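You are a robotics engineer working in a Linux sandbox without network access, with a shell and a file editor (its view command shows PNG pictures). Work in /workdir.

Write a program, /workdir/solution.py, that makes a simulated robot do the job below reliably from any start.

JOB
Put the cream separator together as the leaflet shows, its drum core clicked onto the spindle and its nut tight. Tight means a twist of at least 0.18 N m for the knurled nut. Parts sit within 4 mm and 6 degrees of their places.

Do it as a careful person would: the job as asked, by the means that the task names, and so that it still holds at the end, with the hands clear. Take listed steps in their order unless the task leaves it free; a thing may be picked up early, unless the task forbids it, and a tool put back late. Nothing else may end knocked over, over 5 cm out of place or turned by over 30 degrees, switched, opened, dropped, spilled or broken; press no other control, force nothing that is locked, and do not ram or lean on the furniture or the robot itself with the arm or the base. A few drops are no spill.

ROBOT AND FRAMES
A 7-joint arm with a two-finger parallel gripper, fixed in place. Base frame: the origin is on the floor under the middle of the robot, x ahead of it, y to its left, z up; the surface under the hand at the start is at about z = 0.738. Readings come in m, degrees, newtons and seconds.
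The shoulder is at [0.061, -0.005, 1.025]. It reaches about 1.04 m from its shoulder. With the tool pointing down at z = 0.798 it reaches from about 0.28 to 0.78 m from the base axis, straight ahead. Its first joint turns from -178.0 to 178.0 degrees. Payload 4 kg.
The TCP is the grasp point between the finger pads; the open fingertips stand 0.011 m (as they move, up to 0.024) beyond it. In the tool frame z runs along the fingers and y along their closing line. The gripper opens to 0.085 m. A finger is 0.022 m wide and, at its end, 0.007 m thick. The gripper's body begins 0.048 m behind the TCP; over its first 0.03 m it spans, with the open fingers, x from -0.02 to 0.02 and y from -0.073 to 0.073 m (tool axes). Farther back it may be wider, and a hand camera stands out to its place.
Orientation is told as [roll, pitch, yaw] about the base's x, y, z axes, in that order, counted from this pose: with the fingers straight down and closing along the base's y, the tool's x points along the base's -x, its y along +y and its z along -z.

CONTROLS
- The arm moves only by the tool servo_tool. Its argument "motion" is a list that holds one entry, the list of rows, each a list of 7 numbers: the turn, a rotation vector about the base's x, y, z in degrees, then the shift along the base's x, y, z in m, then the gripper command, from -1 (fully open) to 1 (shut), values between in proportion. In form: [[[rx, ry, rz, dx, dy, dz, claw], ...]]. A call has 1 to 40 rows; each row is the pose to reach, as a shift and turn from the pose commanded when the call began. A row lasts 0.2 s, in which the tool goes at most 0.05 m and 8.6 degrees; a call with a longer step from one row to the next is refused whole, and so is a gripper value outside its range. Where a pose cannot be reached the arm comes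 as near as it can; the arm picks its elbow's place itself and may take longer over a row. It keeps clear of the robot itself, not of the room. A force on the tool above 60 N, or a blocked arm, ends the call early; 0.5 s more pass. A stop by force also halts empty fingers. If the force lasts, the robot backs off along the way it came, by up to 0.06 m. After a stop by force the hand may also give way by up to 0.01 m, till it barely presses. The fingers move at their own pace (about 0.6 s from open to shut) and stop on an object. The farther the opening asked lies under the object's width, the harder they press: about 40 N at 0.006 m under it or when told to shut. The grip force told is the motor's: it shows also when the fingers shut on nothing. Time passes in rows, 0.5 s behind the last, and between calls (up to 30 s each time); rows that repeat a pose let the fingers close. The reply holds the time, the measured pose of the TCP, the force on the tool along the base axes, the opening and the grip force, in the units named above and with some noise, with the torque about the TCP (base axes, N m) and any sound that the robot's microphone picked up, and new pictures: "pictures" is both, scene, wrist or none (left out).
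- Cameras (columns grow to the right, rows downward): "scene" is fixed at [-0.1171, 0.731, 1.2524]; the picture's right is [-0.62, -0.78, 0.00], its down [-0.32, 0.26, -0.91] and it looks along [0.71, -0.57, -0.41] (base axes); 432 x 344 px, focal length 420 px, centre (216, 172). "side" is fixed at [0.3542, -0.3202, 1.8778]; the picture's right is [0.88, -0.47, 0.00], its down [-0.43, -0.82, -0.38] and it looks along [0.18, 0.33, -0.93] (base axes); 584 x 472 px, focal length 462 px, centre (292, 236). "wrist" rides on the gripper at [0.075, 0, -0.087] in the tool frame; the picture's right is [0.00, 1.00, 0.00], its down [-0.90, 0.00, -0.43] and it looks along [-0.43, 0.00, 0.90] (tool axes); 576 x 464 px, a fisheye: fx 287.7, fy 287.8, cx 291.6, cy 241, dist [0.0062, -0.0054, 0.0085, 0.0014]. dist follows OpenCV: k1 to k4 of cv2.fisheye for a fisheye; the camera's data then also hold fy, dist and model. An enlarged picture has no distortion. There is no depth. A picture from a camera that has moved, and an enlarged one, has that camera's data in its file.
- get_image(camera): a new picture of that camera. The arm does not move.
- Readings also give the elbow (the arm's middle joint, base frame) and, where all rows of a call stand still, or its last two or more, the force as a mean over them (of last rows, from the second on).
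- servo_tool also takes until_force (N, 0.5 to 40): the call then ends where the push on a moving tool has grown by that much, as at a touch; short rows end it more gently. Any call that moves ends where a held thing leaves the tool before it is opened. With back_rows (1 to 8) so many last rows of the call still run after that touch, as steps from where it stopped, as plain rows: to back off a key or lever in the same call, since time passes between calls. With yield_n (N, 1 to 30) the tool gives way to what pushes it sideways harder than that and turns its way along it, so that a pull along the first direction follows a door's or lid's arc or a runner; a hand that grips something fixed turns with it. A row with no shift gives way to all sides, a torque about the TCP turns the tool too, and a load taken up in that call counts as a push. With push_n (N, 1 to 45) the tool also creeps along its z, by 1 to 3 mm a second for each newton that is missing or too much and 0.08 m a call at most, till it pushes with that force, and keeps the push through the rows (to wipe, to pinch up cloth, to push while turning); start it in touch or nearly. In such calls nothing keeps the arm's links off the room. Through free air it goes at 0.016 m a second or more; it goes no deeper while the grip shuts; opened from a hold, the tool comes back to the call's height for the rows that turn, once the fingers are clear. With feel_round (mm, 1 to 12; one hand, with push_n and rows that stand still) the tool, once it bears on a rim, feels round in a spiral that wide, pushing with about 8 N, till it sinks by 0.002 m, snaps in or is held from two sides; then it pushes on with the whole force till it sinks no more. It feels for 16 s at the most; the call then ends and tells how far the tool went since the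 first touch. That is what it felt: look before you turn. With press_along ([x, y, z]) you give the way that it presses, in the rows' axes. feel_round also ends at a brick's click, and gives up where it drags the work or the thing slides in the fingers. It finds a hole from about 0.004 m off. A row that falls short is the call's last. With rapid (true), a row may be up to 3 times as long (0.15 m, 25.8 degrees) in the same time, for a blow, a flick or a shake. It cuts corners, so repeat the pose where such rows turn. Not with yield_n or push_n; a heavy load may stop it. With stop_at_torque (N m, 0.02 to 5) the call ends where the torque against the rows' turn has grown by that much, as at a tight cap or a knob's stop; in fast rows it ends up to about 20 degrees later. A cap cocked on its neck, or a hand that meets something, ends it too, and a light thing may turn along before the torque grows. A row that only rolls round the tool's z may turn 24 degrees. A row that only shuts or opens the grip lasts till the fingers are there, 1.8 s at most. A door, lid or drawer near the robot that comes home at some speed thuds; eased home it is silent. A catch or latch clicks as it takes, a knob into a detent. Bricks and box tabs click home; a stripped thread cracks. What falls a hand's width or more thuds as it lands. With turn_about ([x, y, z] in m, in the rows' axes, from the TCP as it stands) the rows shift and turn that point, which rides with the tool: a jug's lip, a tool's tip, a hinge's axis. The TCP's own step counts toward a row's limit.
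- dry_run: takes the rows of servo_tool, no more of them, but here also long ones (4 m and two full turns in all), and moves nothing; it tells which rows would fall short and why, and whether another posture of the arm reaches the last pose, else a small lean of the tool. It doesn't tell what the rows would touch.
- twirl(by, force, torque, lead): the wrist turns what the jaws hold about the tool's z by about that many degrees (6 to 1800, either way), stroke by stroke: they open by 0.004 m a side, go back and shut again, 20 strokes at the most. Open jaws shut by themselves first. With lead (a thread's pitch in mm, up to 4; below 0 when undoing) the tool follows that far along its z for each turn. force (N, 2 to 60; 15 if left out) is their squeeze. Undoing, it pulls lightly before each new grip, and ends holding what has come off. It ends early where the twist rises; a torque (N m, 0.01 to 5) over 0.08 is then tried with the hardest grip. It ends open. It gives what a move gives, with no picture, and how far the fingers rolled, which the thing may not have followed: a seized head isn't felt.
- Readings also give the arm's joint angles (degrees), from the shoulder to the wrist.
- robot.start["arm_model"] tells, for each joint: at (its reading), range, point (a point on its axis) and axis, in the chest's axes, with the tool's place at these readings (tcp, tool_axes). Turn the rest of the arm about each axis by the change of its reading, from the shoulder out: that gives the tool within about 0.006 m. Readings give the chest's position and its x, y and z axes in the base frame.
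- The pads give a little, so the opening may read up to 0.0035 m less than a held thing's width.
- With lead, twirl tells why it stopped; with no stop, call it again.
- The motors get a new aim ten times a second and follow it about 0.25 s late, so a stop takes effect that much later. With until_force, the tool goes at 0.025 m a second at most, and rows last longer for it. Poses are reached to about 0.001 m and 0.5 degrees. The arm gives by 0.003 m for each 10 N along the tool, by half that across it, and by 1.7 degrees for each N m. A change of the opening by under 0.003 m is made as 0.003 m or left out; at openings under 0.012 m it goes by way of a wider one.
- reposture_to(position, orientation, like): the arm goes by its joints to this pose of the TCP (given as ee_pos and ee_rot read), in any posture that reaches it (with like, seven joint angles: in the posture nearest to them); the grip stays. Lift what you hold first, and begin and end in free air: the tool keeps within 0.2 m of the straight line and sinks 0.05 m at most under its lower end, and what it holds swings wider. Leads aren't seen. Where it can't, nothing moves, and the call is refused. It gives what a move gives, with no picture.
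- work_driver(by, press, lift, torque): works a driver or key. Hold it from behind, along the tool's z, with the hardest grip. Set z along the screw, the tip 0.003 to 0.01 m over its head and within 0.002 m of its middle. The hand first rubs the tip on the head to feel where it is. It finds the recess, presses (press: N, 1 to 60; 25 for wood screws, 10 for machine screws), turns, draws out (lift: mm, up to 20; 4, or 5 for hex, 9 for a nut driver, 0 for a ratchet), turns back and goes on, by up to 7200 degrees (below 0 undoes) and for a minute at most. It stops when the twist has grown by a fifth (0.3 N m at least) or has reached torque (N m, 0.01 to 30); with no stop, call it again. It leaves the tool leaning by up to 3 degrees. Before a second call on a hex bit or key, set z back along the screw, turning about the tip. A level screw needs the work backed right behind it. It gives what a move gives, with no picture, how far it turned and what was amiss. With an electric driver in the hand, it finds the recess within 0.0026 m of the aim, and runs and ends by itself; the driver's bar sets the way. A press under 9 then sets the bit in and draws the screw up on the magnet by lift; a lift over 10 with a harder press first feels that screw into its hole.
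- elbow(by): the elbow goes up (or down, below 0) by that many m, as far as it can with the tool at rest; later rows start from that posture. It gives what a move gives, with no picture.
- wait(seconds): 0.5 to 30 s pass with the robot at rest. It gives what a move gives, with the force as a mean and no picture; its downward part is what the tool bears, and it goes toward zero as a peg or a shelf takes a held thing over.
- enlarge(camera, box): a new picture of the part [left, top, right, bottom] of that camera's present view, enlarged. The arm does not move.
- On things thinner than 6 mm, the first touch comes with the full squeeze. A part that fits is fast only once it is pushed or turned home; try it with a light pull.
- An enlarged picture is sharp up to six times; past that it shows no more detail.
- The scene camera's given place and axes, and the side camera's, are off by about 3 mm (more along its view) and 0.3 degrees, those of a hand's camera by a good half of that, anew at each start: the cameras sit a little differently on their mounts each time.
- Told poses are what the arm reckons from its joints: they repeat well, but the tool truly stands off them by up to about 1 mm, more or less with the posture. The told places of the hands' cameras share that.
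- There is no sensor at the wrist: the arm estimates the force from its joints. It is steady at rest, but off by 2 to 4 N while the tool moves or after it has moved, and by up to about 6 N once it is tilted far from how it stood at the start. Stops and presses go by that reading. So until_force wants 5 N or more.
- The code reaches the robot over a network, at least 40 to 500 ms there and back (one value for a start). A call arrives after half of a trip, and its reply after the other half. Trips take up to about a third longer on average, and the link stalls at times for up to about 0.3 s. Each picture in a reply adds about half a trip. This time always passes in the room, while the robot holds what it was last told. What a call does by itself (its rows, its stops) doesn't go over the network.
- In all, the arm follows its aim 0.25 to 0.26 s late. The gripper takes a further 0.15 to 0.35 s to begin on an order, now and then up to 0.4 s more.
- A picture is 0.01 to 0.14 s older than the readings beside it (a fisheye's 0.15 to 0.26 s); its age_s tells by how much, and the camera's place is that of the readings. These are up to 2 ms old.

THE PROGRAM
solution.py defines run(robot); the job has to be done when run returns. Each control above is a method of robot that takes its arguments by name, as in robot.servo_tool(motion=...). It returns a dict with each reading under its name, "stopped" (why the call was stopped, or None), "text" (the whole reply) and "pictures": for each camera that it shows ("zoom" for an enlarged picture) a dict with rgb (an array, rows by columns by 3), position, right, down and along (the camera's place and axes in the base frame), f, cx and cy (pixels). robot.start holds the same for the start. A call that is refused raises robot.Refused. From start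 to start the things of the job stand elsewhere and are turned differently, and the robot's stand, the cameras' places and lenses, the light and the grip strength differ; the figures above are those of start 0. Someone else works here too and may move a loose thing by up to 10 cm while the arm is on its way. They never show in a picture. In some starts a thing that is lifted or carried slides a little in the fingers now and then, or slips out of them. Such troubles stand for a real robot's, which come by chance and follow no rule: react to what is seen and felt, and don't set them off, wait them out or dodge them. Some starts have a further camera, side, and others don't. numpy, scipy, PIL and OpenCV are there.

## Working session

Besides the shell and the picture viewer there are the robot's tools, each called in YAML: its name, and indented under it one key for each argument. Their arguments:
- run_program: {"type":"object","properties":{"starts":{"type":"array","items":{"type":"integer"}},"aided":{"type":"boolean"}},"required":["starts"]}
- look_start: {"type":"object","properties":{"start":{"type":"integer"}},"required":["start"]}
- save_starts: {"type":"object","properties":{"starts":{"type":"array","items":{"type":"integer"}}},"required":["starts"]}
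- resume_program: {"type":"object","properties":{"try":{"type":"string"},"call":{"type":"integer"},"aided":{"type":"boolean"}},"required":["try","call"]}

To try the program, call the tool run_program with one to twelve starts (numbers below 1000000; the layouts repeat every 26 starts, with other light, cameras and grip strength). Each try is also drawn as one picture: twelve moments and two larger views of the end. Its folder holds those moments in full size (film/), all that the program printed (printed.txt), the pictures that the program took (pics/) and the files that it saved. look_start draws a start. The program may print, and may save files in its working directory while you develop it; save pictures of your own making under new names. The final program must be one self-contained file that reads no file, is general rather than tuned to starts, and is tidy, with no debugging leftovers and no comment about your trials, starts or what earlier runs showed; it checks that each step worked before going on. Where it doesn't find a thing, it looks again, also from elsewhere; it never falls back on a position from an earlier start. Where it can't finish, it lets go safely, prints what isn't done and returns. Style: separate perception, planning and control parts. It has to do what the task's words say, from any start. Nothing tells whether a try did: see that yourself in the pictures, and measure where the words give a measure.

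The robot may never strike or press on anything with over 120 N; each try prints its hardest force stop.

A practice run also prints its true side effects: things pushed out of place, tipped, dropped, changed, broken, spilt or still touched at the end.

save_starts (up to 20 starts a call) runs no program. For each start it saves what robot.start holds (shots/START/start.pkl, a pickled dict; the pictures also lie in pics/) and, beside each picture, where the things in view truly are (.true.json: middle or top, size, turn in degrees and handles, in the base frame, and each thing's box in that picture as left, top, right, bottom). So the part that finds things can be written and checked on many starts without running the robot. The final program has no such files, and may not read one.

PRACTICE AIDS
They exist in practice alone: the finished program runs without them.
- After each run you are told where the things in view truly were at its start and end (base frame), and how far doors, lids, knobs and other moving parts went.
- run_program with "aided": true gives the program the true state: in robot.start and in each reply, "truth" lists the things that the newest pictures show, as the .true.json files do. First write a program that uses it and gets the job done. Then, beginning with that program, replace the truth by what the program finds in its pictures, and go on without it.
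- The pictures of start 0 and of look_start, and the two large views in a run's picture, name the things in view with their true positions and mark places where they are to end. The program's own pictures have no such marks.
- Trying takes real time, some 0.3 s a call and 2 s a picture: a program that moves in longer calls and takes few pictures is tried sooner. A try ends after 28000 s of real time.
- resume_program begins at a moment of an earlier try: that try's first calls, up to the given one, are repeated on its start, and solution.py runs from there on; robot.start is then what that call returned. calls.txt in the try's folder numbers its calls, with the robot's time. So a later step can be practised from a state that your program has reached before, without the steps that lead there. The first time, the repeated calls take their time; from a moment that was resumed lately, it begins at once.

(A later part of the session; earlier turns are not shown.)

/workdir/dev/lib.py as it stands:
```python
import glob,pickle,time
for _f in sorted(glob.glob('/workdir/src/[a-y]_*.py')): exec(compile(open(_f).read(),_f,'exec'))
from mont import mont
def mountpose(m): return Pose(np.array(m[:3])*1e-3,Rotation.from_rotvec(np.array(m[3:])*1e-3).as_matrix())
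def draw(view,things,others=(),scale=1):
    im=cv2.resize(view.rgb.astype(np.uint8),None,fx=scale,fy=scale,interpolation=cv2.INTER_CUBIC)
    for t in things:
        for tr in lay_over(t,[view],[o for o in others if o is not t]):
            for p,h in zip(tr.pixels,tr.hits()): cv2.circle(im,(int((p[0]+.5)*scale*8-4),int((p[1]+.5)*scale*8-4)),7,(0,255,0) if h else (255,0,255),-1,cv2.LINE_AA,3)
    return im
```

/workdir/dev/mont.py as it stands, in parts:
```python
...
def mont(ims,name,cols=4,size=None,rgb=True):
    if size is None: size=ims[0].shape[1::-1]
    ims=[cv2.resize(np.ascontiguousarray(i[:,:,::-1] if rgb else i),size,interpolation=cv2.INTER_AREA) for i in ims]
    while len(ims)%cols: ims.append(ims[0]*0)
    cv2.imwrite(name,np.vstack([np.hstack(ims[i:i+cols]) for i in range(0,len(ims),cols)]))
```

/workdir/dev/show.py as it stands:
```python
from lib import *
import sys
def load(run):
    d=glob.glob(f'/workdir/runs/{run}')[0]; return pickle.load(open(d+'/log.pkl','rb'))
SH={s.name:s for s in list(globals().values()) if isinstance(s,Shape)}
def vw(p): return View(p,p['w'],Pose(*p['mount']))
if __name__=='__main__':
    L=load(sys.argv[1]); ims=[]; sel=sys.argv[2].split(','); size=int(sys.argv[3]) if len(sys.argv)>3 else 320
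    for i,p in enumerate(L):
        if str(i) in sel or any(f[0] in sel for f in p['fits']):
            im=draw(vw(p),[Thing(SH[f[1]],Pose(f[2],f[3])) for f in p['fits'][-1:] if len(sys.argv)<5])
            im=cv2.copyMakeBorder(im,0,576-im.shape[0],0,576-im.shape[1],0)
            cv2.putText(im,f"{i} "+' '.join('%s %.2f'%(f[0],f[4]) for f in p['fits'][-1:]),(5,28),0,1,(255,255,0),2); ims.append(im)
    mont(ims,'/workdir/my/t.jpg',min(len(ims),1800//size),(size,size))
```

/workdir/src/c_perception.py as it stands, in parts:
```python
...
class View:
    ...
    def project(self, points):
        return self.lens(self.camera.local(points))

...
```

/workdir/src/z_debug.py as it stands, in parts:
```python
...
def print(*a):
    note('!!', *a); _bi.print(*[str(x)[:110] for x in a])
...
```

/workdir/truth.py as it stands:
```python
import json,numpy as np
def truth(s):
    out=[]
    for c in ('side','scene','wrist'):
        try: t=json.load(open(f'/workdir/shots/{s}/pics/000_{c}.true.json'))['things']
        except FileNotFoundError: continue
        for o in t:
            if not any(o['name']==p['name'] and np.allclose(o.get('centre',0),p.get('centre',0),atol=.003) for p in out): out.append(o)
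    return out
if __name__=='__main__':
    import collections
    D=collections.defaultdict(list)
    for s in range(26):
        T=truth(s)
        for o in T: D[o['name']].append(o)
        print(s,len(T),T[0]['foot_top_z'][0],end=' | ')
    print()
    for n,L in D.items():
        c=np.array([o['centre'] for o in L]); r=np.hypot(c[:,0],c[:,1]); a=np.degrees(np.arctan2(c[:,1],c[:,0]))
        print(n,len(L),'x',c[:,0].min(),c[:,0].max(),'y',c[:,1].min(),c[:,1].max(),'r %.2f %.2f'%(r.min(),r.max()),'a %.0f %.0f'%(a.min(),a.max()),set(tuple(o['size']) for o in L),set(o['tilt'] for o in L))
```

run_program:
  starts: [0,18,3,9]

```text
start 0: the program ran to its end; ended at 1132 s after 485 calls; force stops 0; side effects: none; picture: runs/012_start0/film.png
truly, at the start (base frame, m): cone disc middle [0.608, -0.084, 0.753], turned -152.0 degrees; cone disc middle [0.514, -0.144, 0.753], turned -18.0 degrees; cone disc middle [0.519, -0.271, 0.753], turned 125.0 degrees; drum hood middle [0.485, 0.109, 0.773], turned 96.0 degrees; milk spout middle [0.436, 0.299, 0.754], turned 98.0 degrees; cream spout middle [0.715, -0.329, 0.754], turned 155.0 degrees; float chamber middle [0.639, 0.265, 0.774], turned -76.0 degrees; orange float middle [0.548, -0.001, 0.751], turned -80.0 degrees; milk hopper middle [0.593, 0.446, 0.777], turned -77.0 degrees; red stopper middle [0.703, 0.014, 0.787], turned -92.0 degrees; drum core middle [0.733, -0.078, 0.785], turned -93.0 degrees; knurled nut middle [0.557, -0.391, 0.744], turned 144.0 degrees
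truly, at the end (base frame, m): cone disc middle [0.657, 0.09, 0.864], turned -125.0 degrees; cone disc middle [0.657, 0.09, 0.84], turned 11.0 degrees; cone disc middle [0.657, 0.09, 0.852], turned 167.0 degrees; drum hood middle [0.657, 0.089, 0.859], turned 94.0 degrees; milk spout middle [0.65, 0.122, 0.843], turned 102.0 degrees; cream spout middle [0.663, 0.058, 0.869], turned -78.0 degrees; float chamber middle [0.657, 0.089, 0.915], turned -153.0 degrees; orange float middle [0.658, 0.088, 0.929], turned -52.0 degrees; milk hopper middle [0.513, -0.095, 0.777], turned -102.0 degrees; red stopper middle [0.508, -0.094, 0.805], turned -97.0 degrees; drum core middle [0.657, 0.09, 0.863], turned -50.0 degrees; knurled nut middle [0.657, 0.09, 0.899], turned -173.0 degrees; wiring chart middle [0.927, -0.014, 0.86], turned 103.0 degrees
Setback: the red stopper doesn't go down into its place.
Setback: the red stopper isn't where it was.
Setback: the red stopper isn't where it was.
Setback: the red stopper doesn't go down into its place.
Setback: the red stopper isn't where it was.
Setback: the red stopper isn't where it was.
Setback: the red stopper isn't where it was.
Not done (too many setbacks): red stopper

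start 18: the program crashed; ended at 1038 s after 404 calls; force stops 0; side effects: none; picture: runs/012_start18/film.png
truly, at the start (base frame, m): cone disc middle [0.757, 0.208, 0.76], turned -68.0 degrees; cone disc middle [0.53, 0.16, 0.76], turned -162.0 degrees; cone disc middle [0.451, 0.093, 0.76], turned -134.0 degrees; drum hood middle [0.373, 0.17, 0.779], turned 148.0 degrees; milk spout middle [0.131, 0.34, 0.761], turned -67.0 degrees; cream spout middle [0.732, -0.093, 0.761], turned -47.0 degrees; float chamber middle [0.397, 0.467, 0.781], turned -36.0 degrees; orange float middle [0.334, 0.271, 0.758], turned -37.0 degrees; milk hopper middle [0.22, 0.573, 0.784], turned -45.0 degrees; red stopper middle [0.6, 0.43, 0.756], turned -39.0 degrees; drum core middle [0.615, 0.26, 0.791], turned 32.0 degrees; knurled nut middle [0.728, 0.076, 0.751], turned 75.0 degrees
truly, at the end (base frame, m): cone disc middle [0.482, 0.33, 0.871], turned 72.0 degrees; cone disc middle [0.482, 0.33, 0.859], turned -144.0 degrees; cone disc middle [0.482, 0.33, 0.847], turned -111.0 degrees; drum hood middle [0.482, 0.33, 0.865], turned 152.0 degrees; milk spout middle [0.456, 0.349, 0.85], turned 140.0 degrees; cream spout middle [0.505, 0.308, 0.876], turned -41.0 degrees; float chamber middle [0.482, 0.329, 0.922], turned -121.0 degrees; orange float middle [0.482, 0.329, 0.936], turned -77.0 degrees; milk hopper middle [0.482, 0.329, 0.991], turned -96.0 degrees; red stopper middle [0.6, 0.43, 0.756], turned -39.0 degrees; drum core middle [0.481, 0.329, 0.869], turned 52.0 degrees; knurled nut middle [0.481, 0.329, 0.906], turned 96.0 degrees
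unpy.run_path("solution.py")["run"](Robot())
  File "solution.py", line 1716, in run
    try: _run(robot)
         ~~~~^^^^^^^
  File "solution.py", line 1669, in run
    job.build()
    ~~~~~~~~~^^
  File "solution.py", line 1663, in build
    self.persist(functools.partial(self.fit_part, self.seats[0]))
    ~~~~~~~~~~~~^^^^^^^^^^^^^^^^^^^^^^^^^^^^^^^^^^^^^^^^^^^^^^^^^
  File "solution.py", line 1654, in persist
    return step(attempt > 0)
  File "solution.py", line 1636, in fit_part
    self.search_table()
    ~~~~~~~~~~~~~~~~~^^
  File "solution.py", line 1458, in search_table
    bench.loose = take_stock(chart, bench.table, wanted, bench.stack)
                  ~~~~~~~~~~^^^^^^^^^^^^^^^^^^^^^^^^^^^^^^^^^^^^^^^^^
  File "solution.py", line 1695, in g
    t0 = _tm.process_time(); r = f(*a, **k); _S['dt'] = _tm.process_time() - t0; after(r, *a, **k); return r
                                 ~^^^^^^^^^
  File "solution.py", line 826, in take_stock
    for thing in spot(shape, chart, table, fixed + found) if shape in shapes else ():
                 ~~~~^^^^^^^^^^^^^^^^^^^^^^^^^^^^^^^^^^^^
  File "solution.py", line 814, in spot
    thing = fit_on_table(guess, views, 3 * MM, known)
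  File "solution.py", line 760, in fit_on_table
    return max((fit(Thing(guess.shape, guess.pose.turned(turn(Z, yaw), guess.middle)), views,
                    freedoms, [*search, TURNS[2] * 0.25], others) for yaw in yaws),
               key=lambda thing: thing.match)
  File "solution.py", line 760, in <genexpr>
    return max((fit(Thing(guess.shape, guess.pose.turned(turn(Z, yaw), guess.middle)), views,
                ~~~^^^^^^^^^^^^^^^^^^^^^^^^^^^^^^^^^^^^^^^^^^^^^^^^^^^^^^^^^^^^^^^^^^^^^^^^^^
                    freedoms, [*search, TURNS[2] * 0.25], others) for yaw in yaws),
                    ^^^^^^^^^^^^^^^^^^^^^^^^^^^^^^^^^^^^^^^^^^^^^
  File "solution.py", line 562, in fit
    traces = lay_over(guess, views, others)
  File "solution.py", line 536, in lay_over
    traces = [Trace(thing, view, others) for view in views]
              ~~~~~^^^^^^^^^^^^^^^^^^^^^
  File "solution.py", line 481, in __init__
    shown = view.shows(points)
  File "solution.py", line 451, in shows
    return self.sample(self.clear, self.project(points)) > 0
           ~~~~~~~~~~~^^^^^^^^^^^^^^^^^^^^^^^^^^^^^^^^^^
  File "solution.py", line 446, in sample
    grid = np.asarray(pixels, np.float32).reshape(len(pixels), -1, 2)
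ValueError: cannot reshape array of size 0 into shape (0,newaxis,2)

start 3: the program ran to its end; ended at 1022 s after 429 calls; force stops 1, the hardest at 60 N; side effects: none; picture: runs/012_start3/film.png
truly, at the start (base frame, m): cone disc middle [0.691, -0.037, 0.758], turned -71.0 degrees; cone disc middle [0.693, -0.18, 0.758], turned 36.0 degrees; cone disc middle [0.738, -0.272, 0.758], turned 33.0 degrees; drum hood middle [0.48, -0.021, 0.778], turned 160.0 degrees; milk spout middle [0.4, 0.243, 0.759], turned 124.0 degrees; cream spout middle [0.92, -0.266, 0.759], turned 146.0 degrees; float chamber middle [0.607, 0.278, 0.779], turned -57.0 degrees; orange float middle [0.554, 0.125, 0.756], turned -57.0 degrees; milk hopper middle [0.5, 0.424, 0.782], turned -58.0 degrees; red stopper middle [0.577, -0.118, 0.792], turned -40.0 degrees; drum core middle [0.804, 0.031, 0.79], turned 175.0 degrees; knurled nut middle [0.846, -0.102, 0.749], turned -130.0 degrees; separator leaflet middle [0.702, 0.51, 0.876], turned -58.0 degrees
truly, at the end (base frame, m): cone disc middle [0.678, 0.108, 0.845], turned -54.0 degrees; cone disc middle [0.678, 0.108, 0.869], turned 38.0 degrees; cone disc middle [0.678, 0.109, 0.857], turned 64.0 degrees; drum hood middle [0.678, 0.108, 0.864], turned 178.0 degrees; milk spout middle [0.661, 0.135, 0.848], turned 123.0 degrees; cream spout middle [0.694, 0.081, 0.874], turned -60.0 degrees; float chamber middle [0.678, 0.108, 0.92], turned -130.0 degrees; orange float middle [0.679, 0.107, 0.934], turned 155.0 degrees; milk hopper middle [0.481, 0.244, 0.782], turned -54.0 degrees; red stopper middle [0.48, 0.244, 0.81], turned -38.0 degrees; drum core middle [0.678, 0.108, 0.868], turned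 -169.0 degrees; knurled nut middle [0.678, 0.108, 0.904], turned -129.0 degrees; separator leaflet middle [0.702, 0.51, 0.876], turned -58.0 degrees
Setback: the red stopper doesn't go down into its place.
Setback: the red stopper isn't where it was.
Setback: the red stopper isn't where it was.
Setback: the red stopper isn't where it was.
Setback: the red stopper isn't where it was.
Setback: the red stopper isn't where it was.
Setback: the red stopper isn't where it was.
Not done (too many setbacks): red stopper

start 9: the program ran to its end; ended at 683 s after 308 calls; force stops 0; side effects: none; picture: runs/012_start9/film.png
truly, at the start (base frame, m): cone disc middle [0.622, 0.092, 0.761], turned -155.0 degrees; cone disc middle [0.494, 0.083, 0.761], turned 127.0 degrees; cone disc middle [0.647, -0.072, 0.761], turned -13.0 degrees; drum hood middle [0.412, 0.164, 0.78], turned -64.0 degrees; milk spout middle [0.303, 0.345, 0.762], turned 132.0 degrees; cream spout middle [0.838, -0.002, 0.762], turned -35.0 degrees; float chamber middle [0.49, 0.438, 0.782], turned -56.0 degrees; orange float middle [0.447, 0.275, 0.759], turned -48.0 degrees; milk hopper middle [0.354, 0.583, 0.785], turned -50.0 degrees; red stopper middle [0.579, 0.168, 0.795], turned -137.0 degrees; drum core middle [0.752, 0.183, 0.792], turned 161.0 degrees; knurled nut middle [0.739, -0.163, 0.752], turned -13.0 degrees
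truly, at the end (base frame, m): cone disc middle [0.592, 0.262, 0.848], turned -148.0 degrees; cone disc middle [0.494, 0.083, 0.761], turned 127.0 degrees; cone disc middle [0.601, -0.008, 0.761], turned -12.0 degrees; drum hood middle [0.412, 0.164, 0.78], turned -64.0 degrees; milk spout middle [0.303, 0.345, 0.762], turned 132.0 degrees; cream spout middle [0.838, -0.002, 0.762], turned -35.0 degrees; float chamber middle [0.49, 0.438, 0.782], turned -56.0 degrees; orange float middle [0.447, 0.275, 0.759], turned -48.0 degrees; milk hopper middle [0.354, 0.583, 0.785], turned -50.0 degrees; red stopper middle [0.579, 0.168, 0.795], turned -137.0 degrees; drum core middle [0.591, 0.262, 0.87], turned -143.0 degrees; knurled nut middle [0.739, -0.163, 0.752], turned -13.0 degrees; wiring chart middle [0.878, 0.298, 0.868], turned 131.0 degrees
Setback: the cone disc isn't where it was.
Setback: the cone disc doesn't sit as it should.
Setback: the cone disc doesn't sit as it should.
Setback: the cone disc doesn't sit as it should.
Setback: the cone disc doesn't sit as it should.
Setback: the cone disc doesn't sit as it should.
Setback: the cone disc doesn't sit as it should.
Not done (too many setbacks): cone disc, cone disc, drum hood, knurled nut, milk spout, cream spout, float chamber, orange float, milk hoppe
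```

```bash
cd /workdir; sed -n '/insp milk hopper/,/^!!/p' runs/012_start0/notes.txt | head -20 | cut -c1-170; echo; sed -n '/insp milk hopper/,$p' runs/012_start18/notes.txt | grep -v '^    t' | head -8 | cut -c1-170; grep 'stopper' runs/012_start18/notes.txt | grep ^plan | head -12; echo; grep -v '^    t' runs/012_start9/notes.txt | sed -n '/^!!/,$p' | head -12 | cut -c1-170; echo; grep -B3 -A1 HEARD runs/012_start{3,9,18}/notes.txt | cut -d- -f2- | cut -c1-150; grep -B2 -A2 '60 N\|force limit\|above' runs/012_start3/notes.txt | cut -c1-200| head; grep -h joints runs/012*/notes.txt | head -3; cd dev; python3 show.py 012_start0 $(sed -n '/insp milk hopper/,$p' ../runs/012_start0/notes.txt | grep -E 'seen|held' | head -5 | awk '{printf $2","}') 360
```

```text
  insp milk hopper 65 [-0.1 0.0 -0.9] tilt 0.24 yaw 0.06 m 0.82 cpu 0.14
plan red stopper stack n 12 r0.48 tw-62 lean10 -> r0.60 tw5 lean10 aside [0.0 0.0 0.0] cost 1.10 cpu 0.11
    t 635.90 n 23  p [527.7 -123.4 880.4] err [-0.2 -0.2 -0.2] F [0.7 0.9 0.6] w 44.9  
  seen 67 [0.9 0.1 0.0] 0.01 m 0.82
    t 637.80 n 5  p [529.0 -123.3 866.6] err [0.1 -0.2 -0.0] F [1.2 0.9 1.9] w 44.9  
    t 640.20 n 9 feel p [529.0 -123.5 841.0] err [0.1 -0.4 0.1] F [-0.2 1.4 1.0] w 44.9  
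    t 642.00 n 1  p [529.0 -123.4 841.2] err [0.1 -0.3 0.3] F [-0.1 1.3 1.2] w 32.0  
    t 643.80 n 6  p [528.8 -122.7 863.2] err [-0.1 0.4 0.3] F [1.0 1.1 -0.1] w 32.0  
    t 648.60 n 20  p [654.1 88.5 1147.8] err [0.0 -0.2 -0.6] F [0.0 0.0 0.2] w 32.0  
  held 68 [-1.2 0.2 1.3] [0.6 -0.6 0.1] m 0.84
    t 650.50 n 5  p [654.8 89.2 1133.4] err [-0.0 -0.1 0.5] F [0.7 0.8 0.2] w 32.0  
    t 656.40 n 27 feel p [653.8 89.3 1066.6] err [-1.0 0.0 12.7] F [1.4 0.8 1.3] w 32.0 stopped in row 26: the force on the tool changed by as much as was asked; t 
  held 69 [1.6 0.0 -1.5] [0.0 -0.2 -0.0] m 0.90
    t 660.10 n 14  p [654.6 89.2 1149.7] err [0.8 -0.1 -0.2] F [0.8 0.1 -3.1] w 32.0  
  held 70 [0.0 -0.1 -0.4] [-0.0 -0.0 -0.0] m 0.90
    t 662.10 n 6  p [653.7 88.9 1130.6] err [0.1 0.0 -0.2] F [1.1 0.1 -2.3] w 32.0  
    t 667.90 n 27 feel p [653.7 88.8 1066.5] err [0.1 -0.1 14.7] F [1.8 0.5 0.6] w 32.0 stopped in row 25: the force on the tool changed by as much as was asked; t 
  held 71 [-1.0 -0.0 -0.3] [-0.0 0.8 -0.0] m 0.87
    t 671.50 n 14  p [653.1 88.9 1148.1] err [-0.6 0.1 0.3] F [0.9 1.1 -2.2] w 32.0  
  held 72 [0.7 -0.1 1.0] [-0.0 -0.8 -0.0] m 0.90

  insp milk hopper 83 [0.2 -0.4 -6.5] tilt 6.65 yaw -0.60 m 0.16 cpu 1.03
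stock 85 hopper 213,580 0.54 stand 608,116 0.70 stopper 569,392 0.41 cpu 4.84
plan red stopper stack n 12 None cpu 0.07
plan red stopper table n 11 None cpu 0.06
plan red stopper table n 11 None cpu 0.07
plan red stopper table n 11 None cpu 0.07
plan red stopper table n 11 None cpu 0.07
plan red stopper table n 11 None cpu 0.06
plan red stopper stack n 12 None cpu 0.06
plan red stopper table n 7 None cpu 0.06
plan red stopper table n 7 None cpu 0.06
plan red stopper table n 7 None cpu 0.06
plan red stopper table n 7 None cpu 0.06
plan red stopper table n 7 None cpu 0.06
plan red stopper table n 7 None cpu 0.06
plan red stopper table n 7 None cpu 0.06
plan red stopper table n 7 None cpu 0.06
plan red stopper stack n 12 None cpu 0.06
plan red stopper table n 11 None cpu 0.06
plan red stopper table n 11 None cpu 0.06

!! Setback: the cone disc isn't where it was.
  insp cone disc 28 [1.2 0.1 -11.4] tilt 1.53 yaw 2.04 m 0.88 cpu 0.38
stock 30 hopper 355,584 0.51 spout 325,322 0.55 spout 815,16 0.58 chamber 492,439 0.56 float 448,275 0.65 hood 413,165 0.59 stand 685,32 0.71 disc 604,-7 0.54 disc 496,83
plan cone disc stack n 3 r0.59 tw2 lean2 -> r0.59 tw-15 lean0 aside [0.0 0.0 0.0] cost 0.53 cpu 0.53
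  seen 38 [-0.0 0.0 0.0] 0.00 m 0.86
  held 39 [-1.5 0.2 0.6] [0.2 -1.6 -0.0] m 0.92
  insp cone disc 40 [-0.5 -0.4 -7.0] tilt 1.04 yaw -0.02 m 0.71 cpu 0.10
!! Setback: the cone disc doesn't sit as it should.
  insp cone disc 42 [-0.5 -0.5 -6.6] tilt 0.93 yaw -0.16 m 0.72 cpu 0.11
stock 44 hopper 355,583 0.54 spout 325,322 0.56 spout 815,17 0.57 chamber 491,439 0.55 float 448,275 0.65 hood 413,164 0.60 stand 685,32 0.65 disc 496,83 0.48 disc 603,-8
plan cone disc stack n 3 r0.59 tw-0 lean1 -> r0.59 tw30 lean0 aside [0.0 0.0 0.0] cost 0.91 cpu 1.06
  seen 52 [2.2 1.4 0.0] 0.00 m 0.83

    t 110.60 n 3  p [678.1 108.0 939.1] err [0.2 -0.5 5.9] F [0.7 0.2 9.9] w 0.0  
    t 111.90 n 3  p [678.5 108.0 939.0] err [0.6 -0.5 11.8] F [-1.2 0.7 18.0] w 0.0  
    t 113.20 n 3  p [678.5 107.9 938.9] err [0.6 -0.6 17.7] F [-2.4 0.8 25.8] w 0.0  
0.7 23.1] F [0.3 -0.3 0.4] w 0.0 stopped in row 3: the force on the tool passed its limit at 60 N (the readi HEARD snap
    t 116.80 n 6  p [678.3 108.8 968.8] err [0.4 0.3 -0.4] F [1.0 -0.6 -0.4] w 0.0  
-
    t 109.80 n 3  p [592.8 262.4 942.0] err [0.8 0.0 5.4] F [-2.5 -0.3 7.3] w 0.0  
    t 111.00 n 3  p [592.8 262.7 941.9] err [0.8 0.3 11.3] F [-4.0 -2.0 15.7] w 0.0  
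    t 112.20 n 3  p [592.9 262.7 941.8] err [0.9 0.3 17.2] F [-5.1 -2.9 22.9] w 0.0  
8.0 -5.2 31.4] w 0.0  HEARD snap
    t 115.70 n 8  p [591.7 262.6 972.8] err [-0.3 0.2 0.2] F [-0.2 -2.3 -1.6] w 0.0  
-
    t 120.30 n 5  p [481.8 328.7 945.5] err [0.4 -0.4 -0.4] F [-1.4 0.7 1.5] w 0.0  
    t 121.80 n 3  p [482.0 329.6 940.8] err [0.6 0.5 4.9] F [-0.6 -1.4 10.2] w 0.0  
    t 123.20 n 3  p [481.8 329.7 940.7] err [0.4 0.6 10.8] F [-0.9 -1.0 19.7] w 0.0  
0.1 0.3 15.9] F [-2.7 -2.5 27.4] w 0.0  HEARD snap
    t 127.20 n 8  p [481.4 329.1 972.4] err [-0.0 0.0 0.5] F [-1.6 0.4 -0.3] w 0.0  
    t 111.90 n 3  p [678.5 108.0 939.0] err [0.6 -0.5 11.8] F [-1.2 0.7 18.0] w 0.0  
    t 113.20 n 3  p [678.5 107.9 938.9] err [0.6 -0.6 17.7] F [-2.4 0.8 25.8] w 0.0  
    t 114.90 n 3  p [680.1 107.8 938.3] err [2.2 -0.7 23.1] F [0.3 -0.3 0.4] w 0.0 stopped in row 3: the force on the tool passed its limit at 60 N (the readi HEARD snap
    t 116.80 n 6  p [678.3 108.8 968.8] err [0.4 0.3 -0.4] F [1.0 -0.6 -0.4] w 0.0  
    t 120.20 n 13  p [605.9 168.4 1004.3] err [-0.2 0.1 0.5] F [2.6 -1.8 2.4] w 85.2  
  joints [14.1 19.3 -27.5 80.4 8.9 82.5 138.5]
  joints [20.6 -8.0 -16.1 120.5 -5.2 42.5 6.1]
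  joints [24.3 48.4 36.5 62.3 -27.8 77.0 -163.0]
```

View /workdir/my/t.jpg

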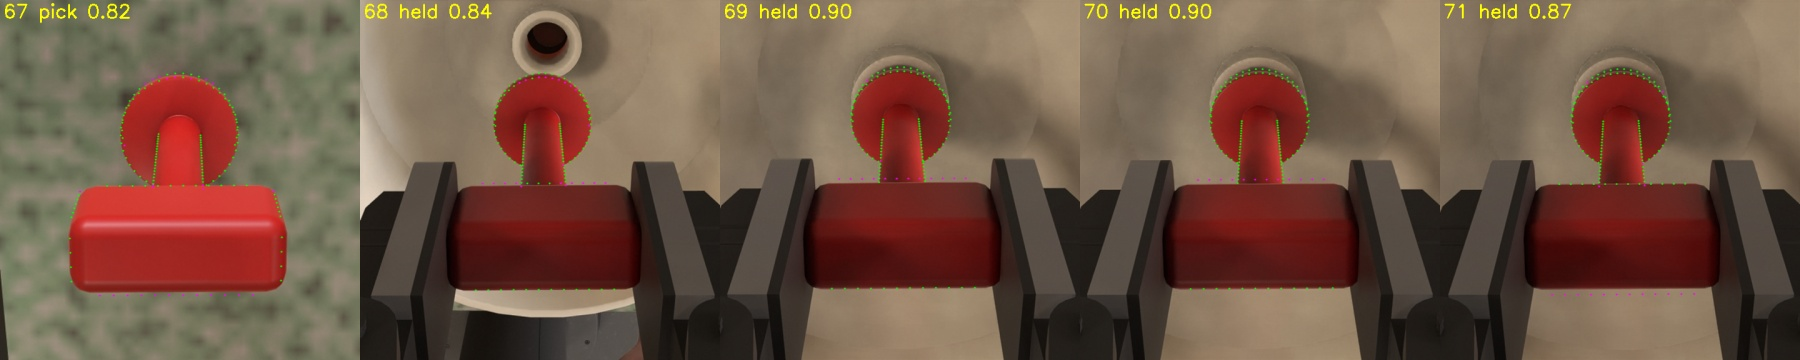

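```bash
cd /workdir/dev; python3 - <<'E'
from show import *
L=load('012_start18'); ims=[]
for i in (9,10,13,14,15,16):
    v=vw(L[i]); c=v.project(np.array([.6,.43,.76])).astype(int); im=cv2.copyMakeBorder(L[i]['rgb'],110,110,110,110,0)[c[1]:c[1]+220,c[0]:c[0]+220]; ims.append(cv2.resize(im,(400,400),interpolation=cv2.INTER_CUBIC))
for n in ('scene','side'):
    im=cv2.imread(f'../shots/18/pics/000_{n}.png')
    if im is not None: ims.append(cv2.resize(im[...,::-1],(400,400)))
mont(ims,'../my/t.jpg',4,(400,400))
E
grep -h -o '"name": "wiring chart"[^}]*' ../shots/*/pics/*.true.json | head -2; python3 -c "
import sys; sys.path.append('..')
from truth import truth
print([o for o in truth(18) if 'stopper' in o['name'] or 'wiring' in o['name']])"
```

```text
"name": "wiring chart", "centre": [0.754, 0.419, 0.856], "size": [0.38, 0.169, 0.244], "yaw": 141.0, "tilt": 0, "foot_top_z": [0.734, 0.978], "box": [286, 75, 432, 225]
"name": "wiring chart", "centre": [0.754, 0.419, 0.856], "size": [0.38, 0.169, 0.244], "yaw": 141.0, "tilt": 0, "foot_top_z": [0.734, 0.978], "box": [343, 49, 490, 124]
[{'name': 'red stopper', 'centre': [0.6, 0.43, 0.756], 'size': [0.032, 0.025, 0.098], 'yaw': -39.0, 'tilt': 93, 'foot_top_z': [0.741, 0.771], 'box': [285, 131, 305, 171]}]
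```

View /workdir/my/t.jpg

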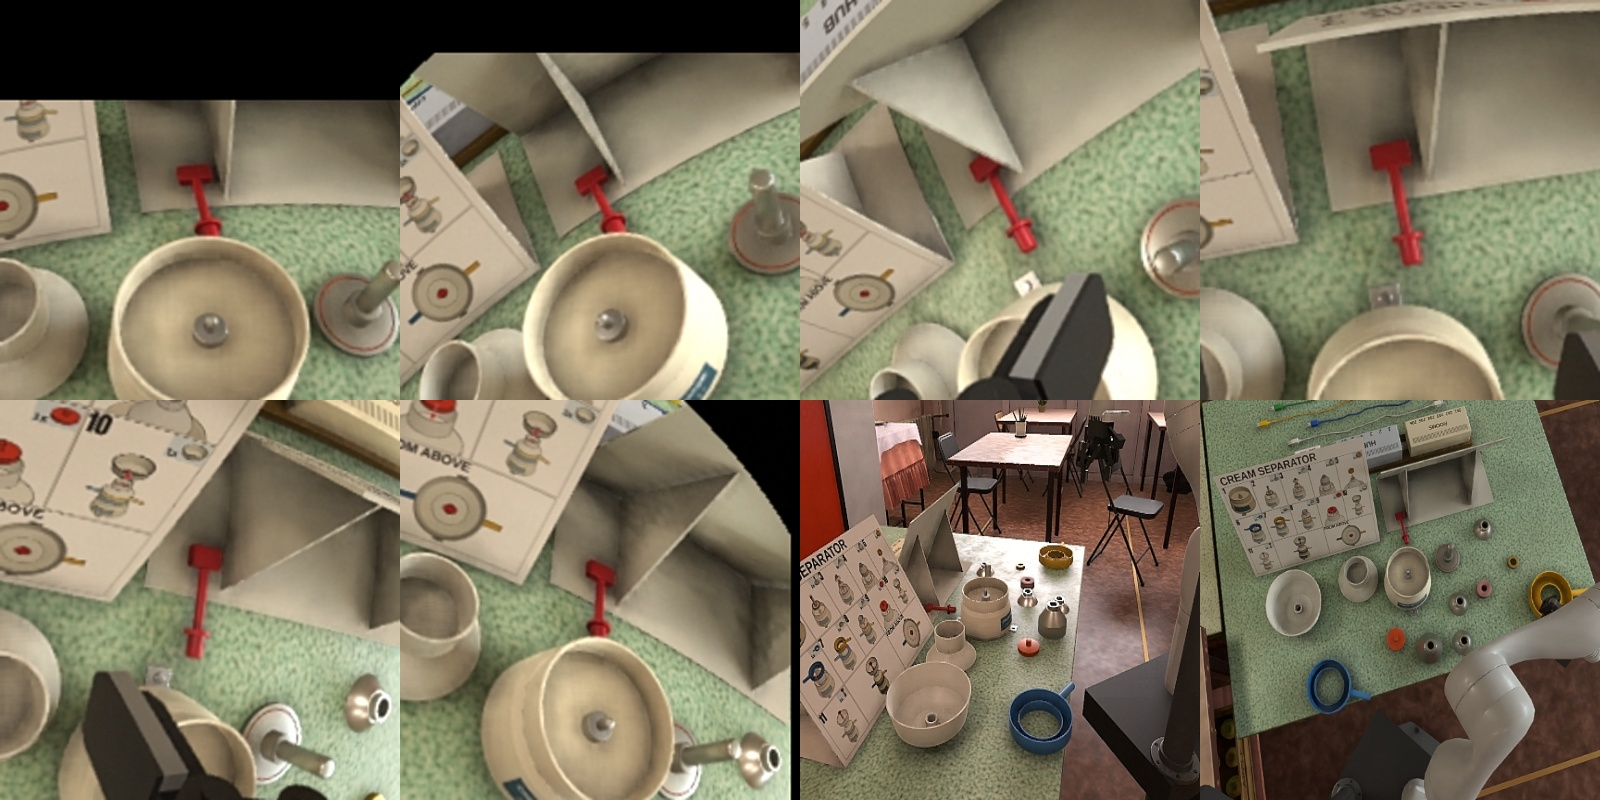

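```bash
cd /workdir && ls && ls src dev && wc -l src/* && cat build.sh && cat src/a_geometry.py src/b_shapes.py
```

```text
__pycache__
build.sh
dev
my
pics
runs
shots
solution.py
src
start0
truth.py
dev:
ba.py
basic.py
cam.py
centres0.pkl
det.py
det2.py
ed.py
lib.py
mont.py
pads.py
prof.py
prof2.py
rims.py
rz.py
show.py
t_survey.py
t_try.py
yaws.py

src:
a_geometry.py
b_shapes.py
c_perception.py
d_search.py
e_planning.py
g_control.py
h_job.py
z_debug.py
  302 src/a_geometry.py
   70 src/b_shapes.py
  214 src/c_perception.py
  320 src/d_search.py
  331 src/e_planning.py
  127 src/g_control.py
  310 src/h_job.py
   45 src/z_debug.py
 1719 total
#!/bin/bash
# usage: build.sh [extra files appended for practice]
cd /workdir; cat src/[a-y]_*.py "$@" > solution.py; python3 -m py_compile solution.py
"""Puts the cream separator together as its leaflet shows.

The file has five parts:
  models      poses, and the shapes of the parts and of the hand
  perception  finds those shapes in the pictures of the hand camera
  planning    chooses grasps and viewpoints that are in reach and touch nothing else
  control     moves the arm and the fingers
  job         the leaflet's steps, each checked before the next begins
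Lengths are in metres and angles in degrees, but for the shape tables, which are in mm.
"""
import contextlib
import copy
import functools
import itertools
from dataclasses import dataclass, replace

import cv2
import numpy as np
from scipy.spatial.transform import Rotation

# ----------------------------------------------------------------------------------------------
# Models
# ----------------------------------------------------------------------------------------------

MM = 0.001
X, Y, Z = np.eye(3)
SHOULDER = np.array([0.06, 0.0, 1.025])
TOLD_TABLE = 0.738


def turn(axis, degrees):
    return Rotation.from_rotvec(np.radians(degrees) * np.asarray(axis, float)).as_matrix()


def unit(vectors):
    return vectors / (np.linalg.norm(vectors, axis=-1, keepdims=True) + 1e-12)


def wrap(degrees, period=360.0):
    return (degrees + period / 2) % period - period / 2


def heading_of(vector):
    return float(np.degrees(np.arctan2(vector[1], vector[0])))


def angle_between(a, b):
    return float(np.degrees(np.arctan2(np.linalg.norm(np.cross(a, b)), np.dot(a, b))))


def swing(a, b):
    """The shortest rotation that takes direction a to direction b."""
    return turn(unit(np.cross(a, b)), angle_between(a, b))


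def bearing(point):
    """The direction in which a point lies, seen from the shoulder."""
    return heading_of(point - SHOULDER)


def polar(radius, degrees, height):
    return np.append(SHOULDER[:2] + radius * turn(Z, degrees)[:2, 0], height)


def level_distance(a, b):
    return float(np.hypot(a[0] - b[0], a[1] - b[1]))


class Pose:
    """A place p and axes R."""

    def __init__(self, p=(0, 0, 0), R=None):
        self.p = np.array(p, float)
        self.R = np.eye(3) if R is None else R

    def __call__(self, points):
        return np.asarray(points) @ self.R.T + self.p

    def __mul__(self, other):
        return Pose(self(other.p), self.R @ other.R)

    def local(self, points):
        return (np.asarray(points) - self.p) @ self.R

    def inverse(self):
        return Pose(-self.p @ self.R, self.R.T)

    def shifted(self, shift):
        return Pose(self.p + shift, self.R)

    def turned(self, rotation, about):
        return Pose(about + rotation @ (self.p - about), rotation @ self.R)

    def nudged(self, step, about):
        """Turned by the rotation vector step[3:] (radians) and shifted by step[:3]."""
        return self.turned(Rotation.from_rotvec(step[3:]).as_matrix(), about).shifted(step[:3])

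    def step_to(self, other):
        return np.r_[other.p - self.p, Rotation.from_matrix(other.R @ self.R.T).as_rotvec()]

    @property
    def yaw(self):
        return heading_of(self.R[:, 0])

    @property
    def tilt(self):
        return angle_between(self.R[:, 2], Z)


def line_points(a, b, spacing=2 * MM):
    """Points along a straight edge, and the edge's direction at each."""
    count = max(2, int(np.linalg.norm(b - a) / spacing))
    share = (np.arange(count)[:, None] + 0.5) / count
    return a + share * (b - a), np.tile(unit(b - a), (count, 1))


def spokes(count):
    """Level unit vectors, evenly spread."""
    angles = np.linspace(0, 2 * np.pi, int(count), endpoint=False)
    return np.column_stack([np.cos(angles), np.sin(angles), 0 * angles])


def signed_distance(mask):
    """Each cell's distance from the mask, in cells: below zero inside."""
    return (cv2.distanceTransform(1 - mask, cv2.DIST_L2, 5)
            - cv2.distanceTransform(mask, cv2.DIST_L2, 5) + mask)


class Lathe:
    """A solid of revolution. Its section is (radius, height) in mm, listed anticlockwise.

    Its sharp corners show as rims, but for the dull ones; marks are rims that are painted on.
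    """

    CELL = 0.25 * MM
    MARGIN = 20 * MM

    def __init__(self, section, marks=(), dull=(), pose=None):
        self.section = np.array(section, float) * MM
        self.pose = pose or Pose()
        before = self.section - np.roll(self.section, 1, 0)
        after = np.roll(self.section, -1, 0) - self.section
        bend = unit(before)[:, 0] * unit(after)[:, 1] - unit(before)[:, 1] * unit(after)[:, 0]
        sharp = [corner for corner, sine in zip(section, bend)
                 if sine > 0.5 and corner[0] > 0 and corner not in dull]
        self.rims = np.array([*sharp, *marks]) * MM
        self.corner = self.section.max(0) + self.MARGIN
        cells = np.rint((self.section + [0, self.MARGIN]) / self.CELL).astype(np.int32)
        columns, rows = cells.max(0) + round(self.MARGIN / self.CELL) + 2
        filled = cv2.fillPoly(np.zeros((rows, columns), np.uint8), [cells], 1)
        self.distances = signed_distance(filled) * self.CELL

    def distance(self, points):
        """Distance from the surface, below zero inside."""
        local = self.pose.local(points)
        radius, height = np.hypot(local[..., 0], local[..., 1]), local[..., 2]
        r, h = np.minimum(radius, self.corner[0]), np.clip(height, -self.MARGIN, self.corner[1])
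        rows, columns = np.rint((h + self.MARGIN) / self.CELL), np.rint(r / self.CELL)
        near = self.distances[rows.astype(int), columns.astype(int)]
        return near + np.hypot(radius - r, height - h)

    def edges(self, eye):
        """Points and directions of the rims, and of the flanks as seen from the eye."""
        eye = self.pose.local(eye)
        pieces = []
        for radius, height in self.rims:
            out = spokes(30 + 1.3 * radius / MM)
            pieces.append((radius * out + height * Z, np.cross(Z, out)))
        for (r0, z0), (r1, z1) in zip(self.section, self.section[1:]):
            if z1 - z0 < 6 * MM:
                continue
            cosine = (r0 + (r1 - r0) * (eye[2] - z0) / (z1 - z0)) / (np.hypot(*eye[:2]) + 1e-9)
            for side in (-1, 1) if abs(cosine) < 0.9 else ():
                out = turn(Z, heading_of(eye) + side * np.degrees(np.arccos(cosine)))[:, 0]
                pieces.append(line_points(r0 * out + z0 * Z, r1 * out + z1 * Z))
        points, directions = (np.vstack(column) for column in zip(*pieces))
        return self.pose(points), directions @ self.pose.R.T

    def skin(self, spacing):
        rings = [ring for a, b in zip(self.section, np.roll(self.section, -1, 0))
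                 for ring in np.linspace(a, b, int(np.linalg.norm(b - a) / spacing) + 2)[1:]]
        return self.pose(np.vstack([radius * spokes(6 + 6 * radius / spacing) + height * Z
                                    for radius, height in rings]))


class Block:
    """A box between two corners, in mm."""

    def __init__(self, low, high):
        self.low, self.high = np.minimum(low, high) * MM, np.maximum(low, high) * MM
        self.corners = np.array(list(itertools.product(*zip(self.low, self.high))))

    def distance(self, points):
        beyond = np.maximum(self.low - points, points - self.high)
        return np.linalg.norm(np.maximum(beyond, 0), axis=-1) + np.minimum(beyond.max(-1), 0)

    def edges(self, eye):
        """The edges of the outline: those between a face that the eye sees and one it doesn't."""
        pieces = []
        for a, b in itertools.combinations(self.corners, 2):
            seen = np.where(a == self.low, eye < self.low, eye > self.high)
            if np.sum(a != b) == 1 and np.sum(seen[a == b]) == 1:
                pieces.append(line_points(a + 0.1 * (b - a), b + 0.1 * (a - b)))
        return tuple(np.vstack(column) for column in zip(*pieces))

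    def skin(self, spacing):
        axes = [np.linspace(a, b, int((b - a) / spacing) + 2) for a, b in zip(self.low, self.high)]
        points = np.array(list(itertools.product(*axes)))
        return points[self.distance(points) > -1e-6]


class Wire:
    """Straight edges, each from one point to another in mm, with no body."""

    def __init__(self, lines):
        pieces = [line_points(np.array(a) * MM, np.array(b) * MM, MM) for a, b in lines]
        self.points, self.directions = (np.vstack(column) for column in zip(*pieces))

    def distance(self, points):
        return np.ones(points.shape[:-1])

    def edges(self, eye):
        return self.points, self.directions

    def skin(self, spacing):
        return self.points


@dataclass(eq=False)
class Shape:
    """A kind of part, with its origin in the middle of its foot."""

    name: str
    solids: list
    signature: tuple = None  # height and radii, in mm, of the rims by which it is spotted
    colour: str = None
    period: float = None     # the turn after which it looks the same; None for a round part

    def __post_init__(self):
        self.points = np.vstack([solid.skin(10 * MM) for solid in self.solids])
        self.height = self.points[:, 2].max()
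        self.size = np.linalg.norm(self.points - self.height / 2 * Z, axis=1).max()

    def fine_points(self):
        return np.vstack([solid.skin(2.5 * MM) for solid in self.solids])

    @property
    def radius(self):
        return self.solids[0].section[:, 0].max()

    def distance(self, points):
        return np.min([solid.distance(points) for solid in self.solids], axis=0)


@dataclass(eq=False)
class Thing:
    """A part at a pose, and how well the pictures bear that out (0 to 1)."""

    shape: Shape
    pose: Pose
    match: float = 0.0

    @property
    def middle(self):
        return self.pose(self.shape.height / 2 * Z)

    @property
    def points(self):
        return self.pose(self.shape.points)

    @property
    def top(self):
        return self.points[:, 2].max()

    def distance(self, points):
        return self.shape.distance(self.pose.local(points))

    def hides(self, points, eye):
        """For each point, whether this thing stands between it and the eye."""
        size = self.shape.size
        ways = unit(eye - points)
        nearest = np.sum((self.middle - points) * ways, axis=1)
        close = np.linalg.norm(points + nearest[:, None] * ways - self.middle, axis=1) < size
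        close &= nearest > -size
        steps = np.maximum(nearest[close, None] - size, MM) + np.arange(0, 2 * size, 1.5 * MM)
        hidden = np.zeros(len(points), bool)
        samples = points[close, None] + steps[..., None] * ways[close, None]
        hidden[close] = self.distance(samples).min(1) < -0.3 * MM
        return hidden

    def outline(self, eye, others=()):
        """The edge points that show from the eye, with their directions."""
        pieces = [solid.edges(self.pose.local(eye)) for solid in self.shape.solids]
        points, directions = (np.vstack(column) for column in zip(*pieces))
        points, directions = self.pose(points), directions @ self.pose.R.T
        for thing in (self, *others):
            shown = ~thing.hides(points, eye)
            points, directions = points[shown], directions[shown]
        return points, directions


SPOUT_WALL = [(62, 6), (62, 0), (62.4, 0), (62.4, 6), (66, 6), (66, 32), (63.5, 32), (63.5, 8)]
SPOUT_TUBE = Lathe([(0, -1), (7.8, 0), (7.8, 64.4), (0, 64.4)], dull=[(7.8, 0)],
                   pose=Pose([65 * MM, 0, 18.4 * MM], turn(Y, 95.6)))

HOUSING = Shape("motor housing", [Lathe(
    [(0, 0), (71, 0), (74.7, 10), (71.7, 57), (66, 66), (65.9, 95.5), (63, 95.2), (63, 66),
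     (11.6, 66), (11.6, 77.5), (4.5, 77.5), (4.5, 92), (2, 97), (0, 97)],
    dull=[(71, 0), (2, 97)])], (95, [62.5, 66]))
CORE = Shape("drum core", [Lathe(
    [(0, 0), (41, 0), (41, 7), (15, 7), (15, 26), (9.6, 26), (9.6, 90), (7.5, 92.6), (0, 92.6)],
    marks=[(34.6, 7.3), (36.4, 7.3)])], (7, [34, 37, 41]))
DISC = Shape("cone disc", [Lathe(
    [(26, 0), (34, 0), (18, 20), (15, 20), (15, 30), (10.5, 30), (10.5, 19)], dull=[(26, 0)])],
    (30, [10.5, 15]))
HOOD = Shape("drum hood", [Lathe(
    [(37, 0), (40, 0), (40, 30.2), (19, 59), (16, 59), (16, 69), (10.5, 69), (10.5, 57), (37, 28)],
    dull=[(37, 0)])], (69, [10.5, 16]))
NUT = Shape("knurled nut", [Lathe([(10.2, 0), (17, 0), (17, 12), (10.2, 12)])],
            (12, [10, 17]), "yellow")
MILK_SPOUT = Shape("milk spout", [Lathe(
    SPOUT_WALL + [(46.5, 8), (46.5, 20), (44, 20), (44, 6)], dull=[(62, 0), (44, 6)]), SPOUT_TUBE],
    (32, [63, 66]), "blue", 360)
CREAM_SPOUT = Shape("cream spout", [Lathe(
    SPOUT_WALL + [(47, 8), (35, 24), (32.2, 24), (44, 6)], dull=[(62, 0), (44, 6)]), SPOUT_TUBE],
    (32, [63, 66]), "yellow", 360)
CHAMBER = Shape("float chamber", [Lathe(
    [(0, 0), (62.4, 0), (62.4, 6), (65.6, 6.3), (38, 38), (38, 72), (35.3, 72), (35.3, 36.5),
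     (0, 36.5)], dull=[(62.4, 0)])], (72, [35, 38]))
FLOAT = Shape("orange float", [Lathe([(0, 0), (29, 0), (29, 12), (7, 12), (7, 26), (0, 26)])],
              (12, [29]), "red")
HOPPER = Shape("milk hopper", [Lathe(
    [(8.3, 0), (34, 0), (34, 6), (42, 6), (73, 30), (85, 78), (82.5, 78), (70.5, 31), (41, 9),
     (13.3, 9), (13.3, 24), (10, 24), (8.3, 21.4)], dull=[(73, 30), (10, 24)])], (78, [85]))
STOPPER = Shape("red stopper", [Lathe(
    [(0, 0), (7.3, 0), (7.6, 18), (12.6, 18), (12.6, 22.5), (4.5, 22.5), (4.5, 80), (0, 80)],
    dull=[(4.5, 80)]), Block((-15.4, -5.6, 78.6), (15.4, 5.6, 97.4))], None, "red", 180)
STAND = Shape("wooden stand", [Lathe(
    [(0, 0), (24, 0), (24, 20), (9.5, 20), (9.5, 4), (0, 4)])], (20, [9.5, 24]))

FULL_OPENING = 0.085
CAMERA = Pose([0.0748, 0, -0.0878], turn(Y, -25.5) @ turn(Z, 90))


def fingertip(opening):
    """How far the fingertips stand beyond the TCP: the fingers swing forward as they shut."""
    return float(np.sqrt(0.0575 ** 2 - (opening / 2 - 0.0055) ** 2) - 0.033)


def finger_blocks(opening):
    """Pads, knuckles and links of both fingers, in the tool frame."""
    pad, tip, share = opening / 2 / MM, fingertip(opening) / MM, opening / FULL_OPENING
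    crank = (62.3 - 7 * (1 - share) ** 2, -63.6 - 23.7 * share)
    spans = [(11, pad, pad + 8, tip - 38, tip), (14, pad + 1, pad + 20, tip - 50, tip - 35),
             (14, 30, crank[0], -94, crank[1])]
    for half, start, end in ((14, (pad + 25.7, tip - 51), crank),
                             (20, (pad + 7.7, tip - 46), (13.2, -77.5))):
        spans += [(half, y - 6, y + 6, z - 6, z + 6) for y, z in np.linspace(start, end, 5)]
    return [Block((-half, side * inner, back), (half, side * outer, front))
            for half, inner, outer, back, front in spans for side in (-1, 1)]


PALM = Block((-38, -43, -140), (38, 43, -64))
WRIST_BLOCKS = [Block((38, -26, -125), (100, 26, -75)), Block((-46, -46, -310), (46, 46, -140)),
                Block((46, -48, -185), (85, 48, -140))]
PAD_EDGES = [((11, 49.2, -24), (11, 49.2, 5)), ((-11.1, 42.7, -20), (-11.1, 42.7, 5)),
             ((9.2, 43.5, 10), (9.2, 48.5, 10)), ((11, 43.5, -26.7), (11, 48.5, -26.7)),
             ((-6, 42.7, 11), (6, 42.7, 11))]
OPEN_PADS = Shape("open pads", [Wire(np.array(PAD_EDGES) * [1, side, 1]) for side in (-1, 1)])
```

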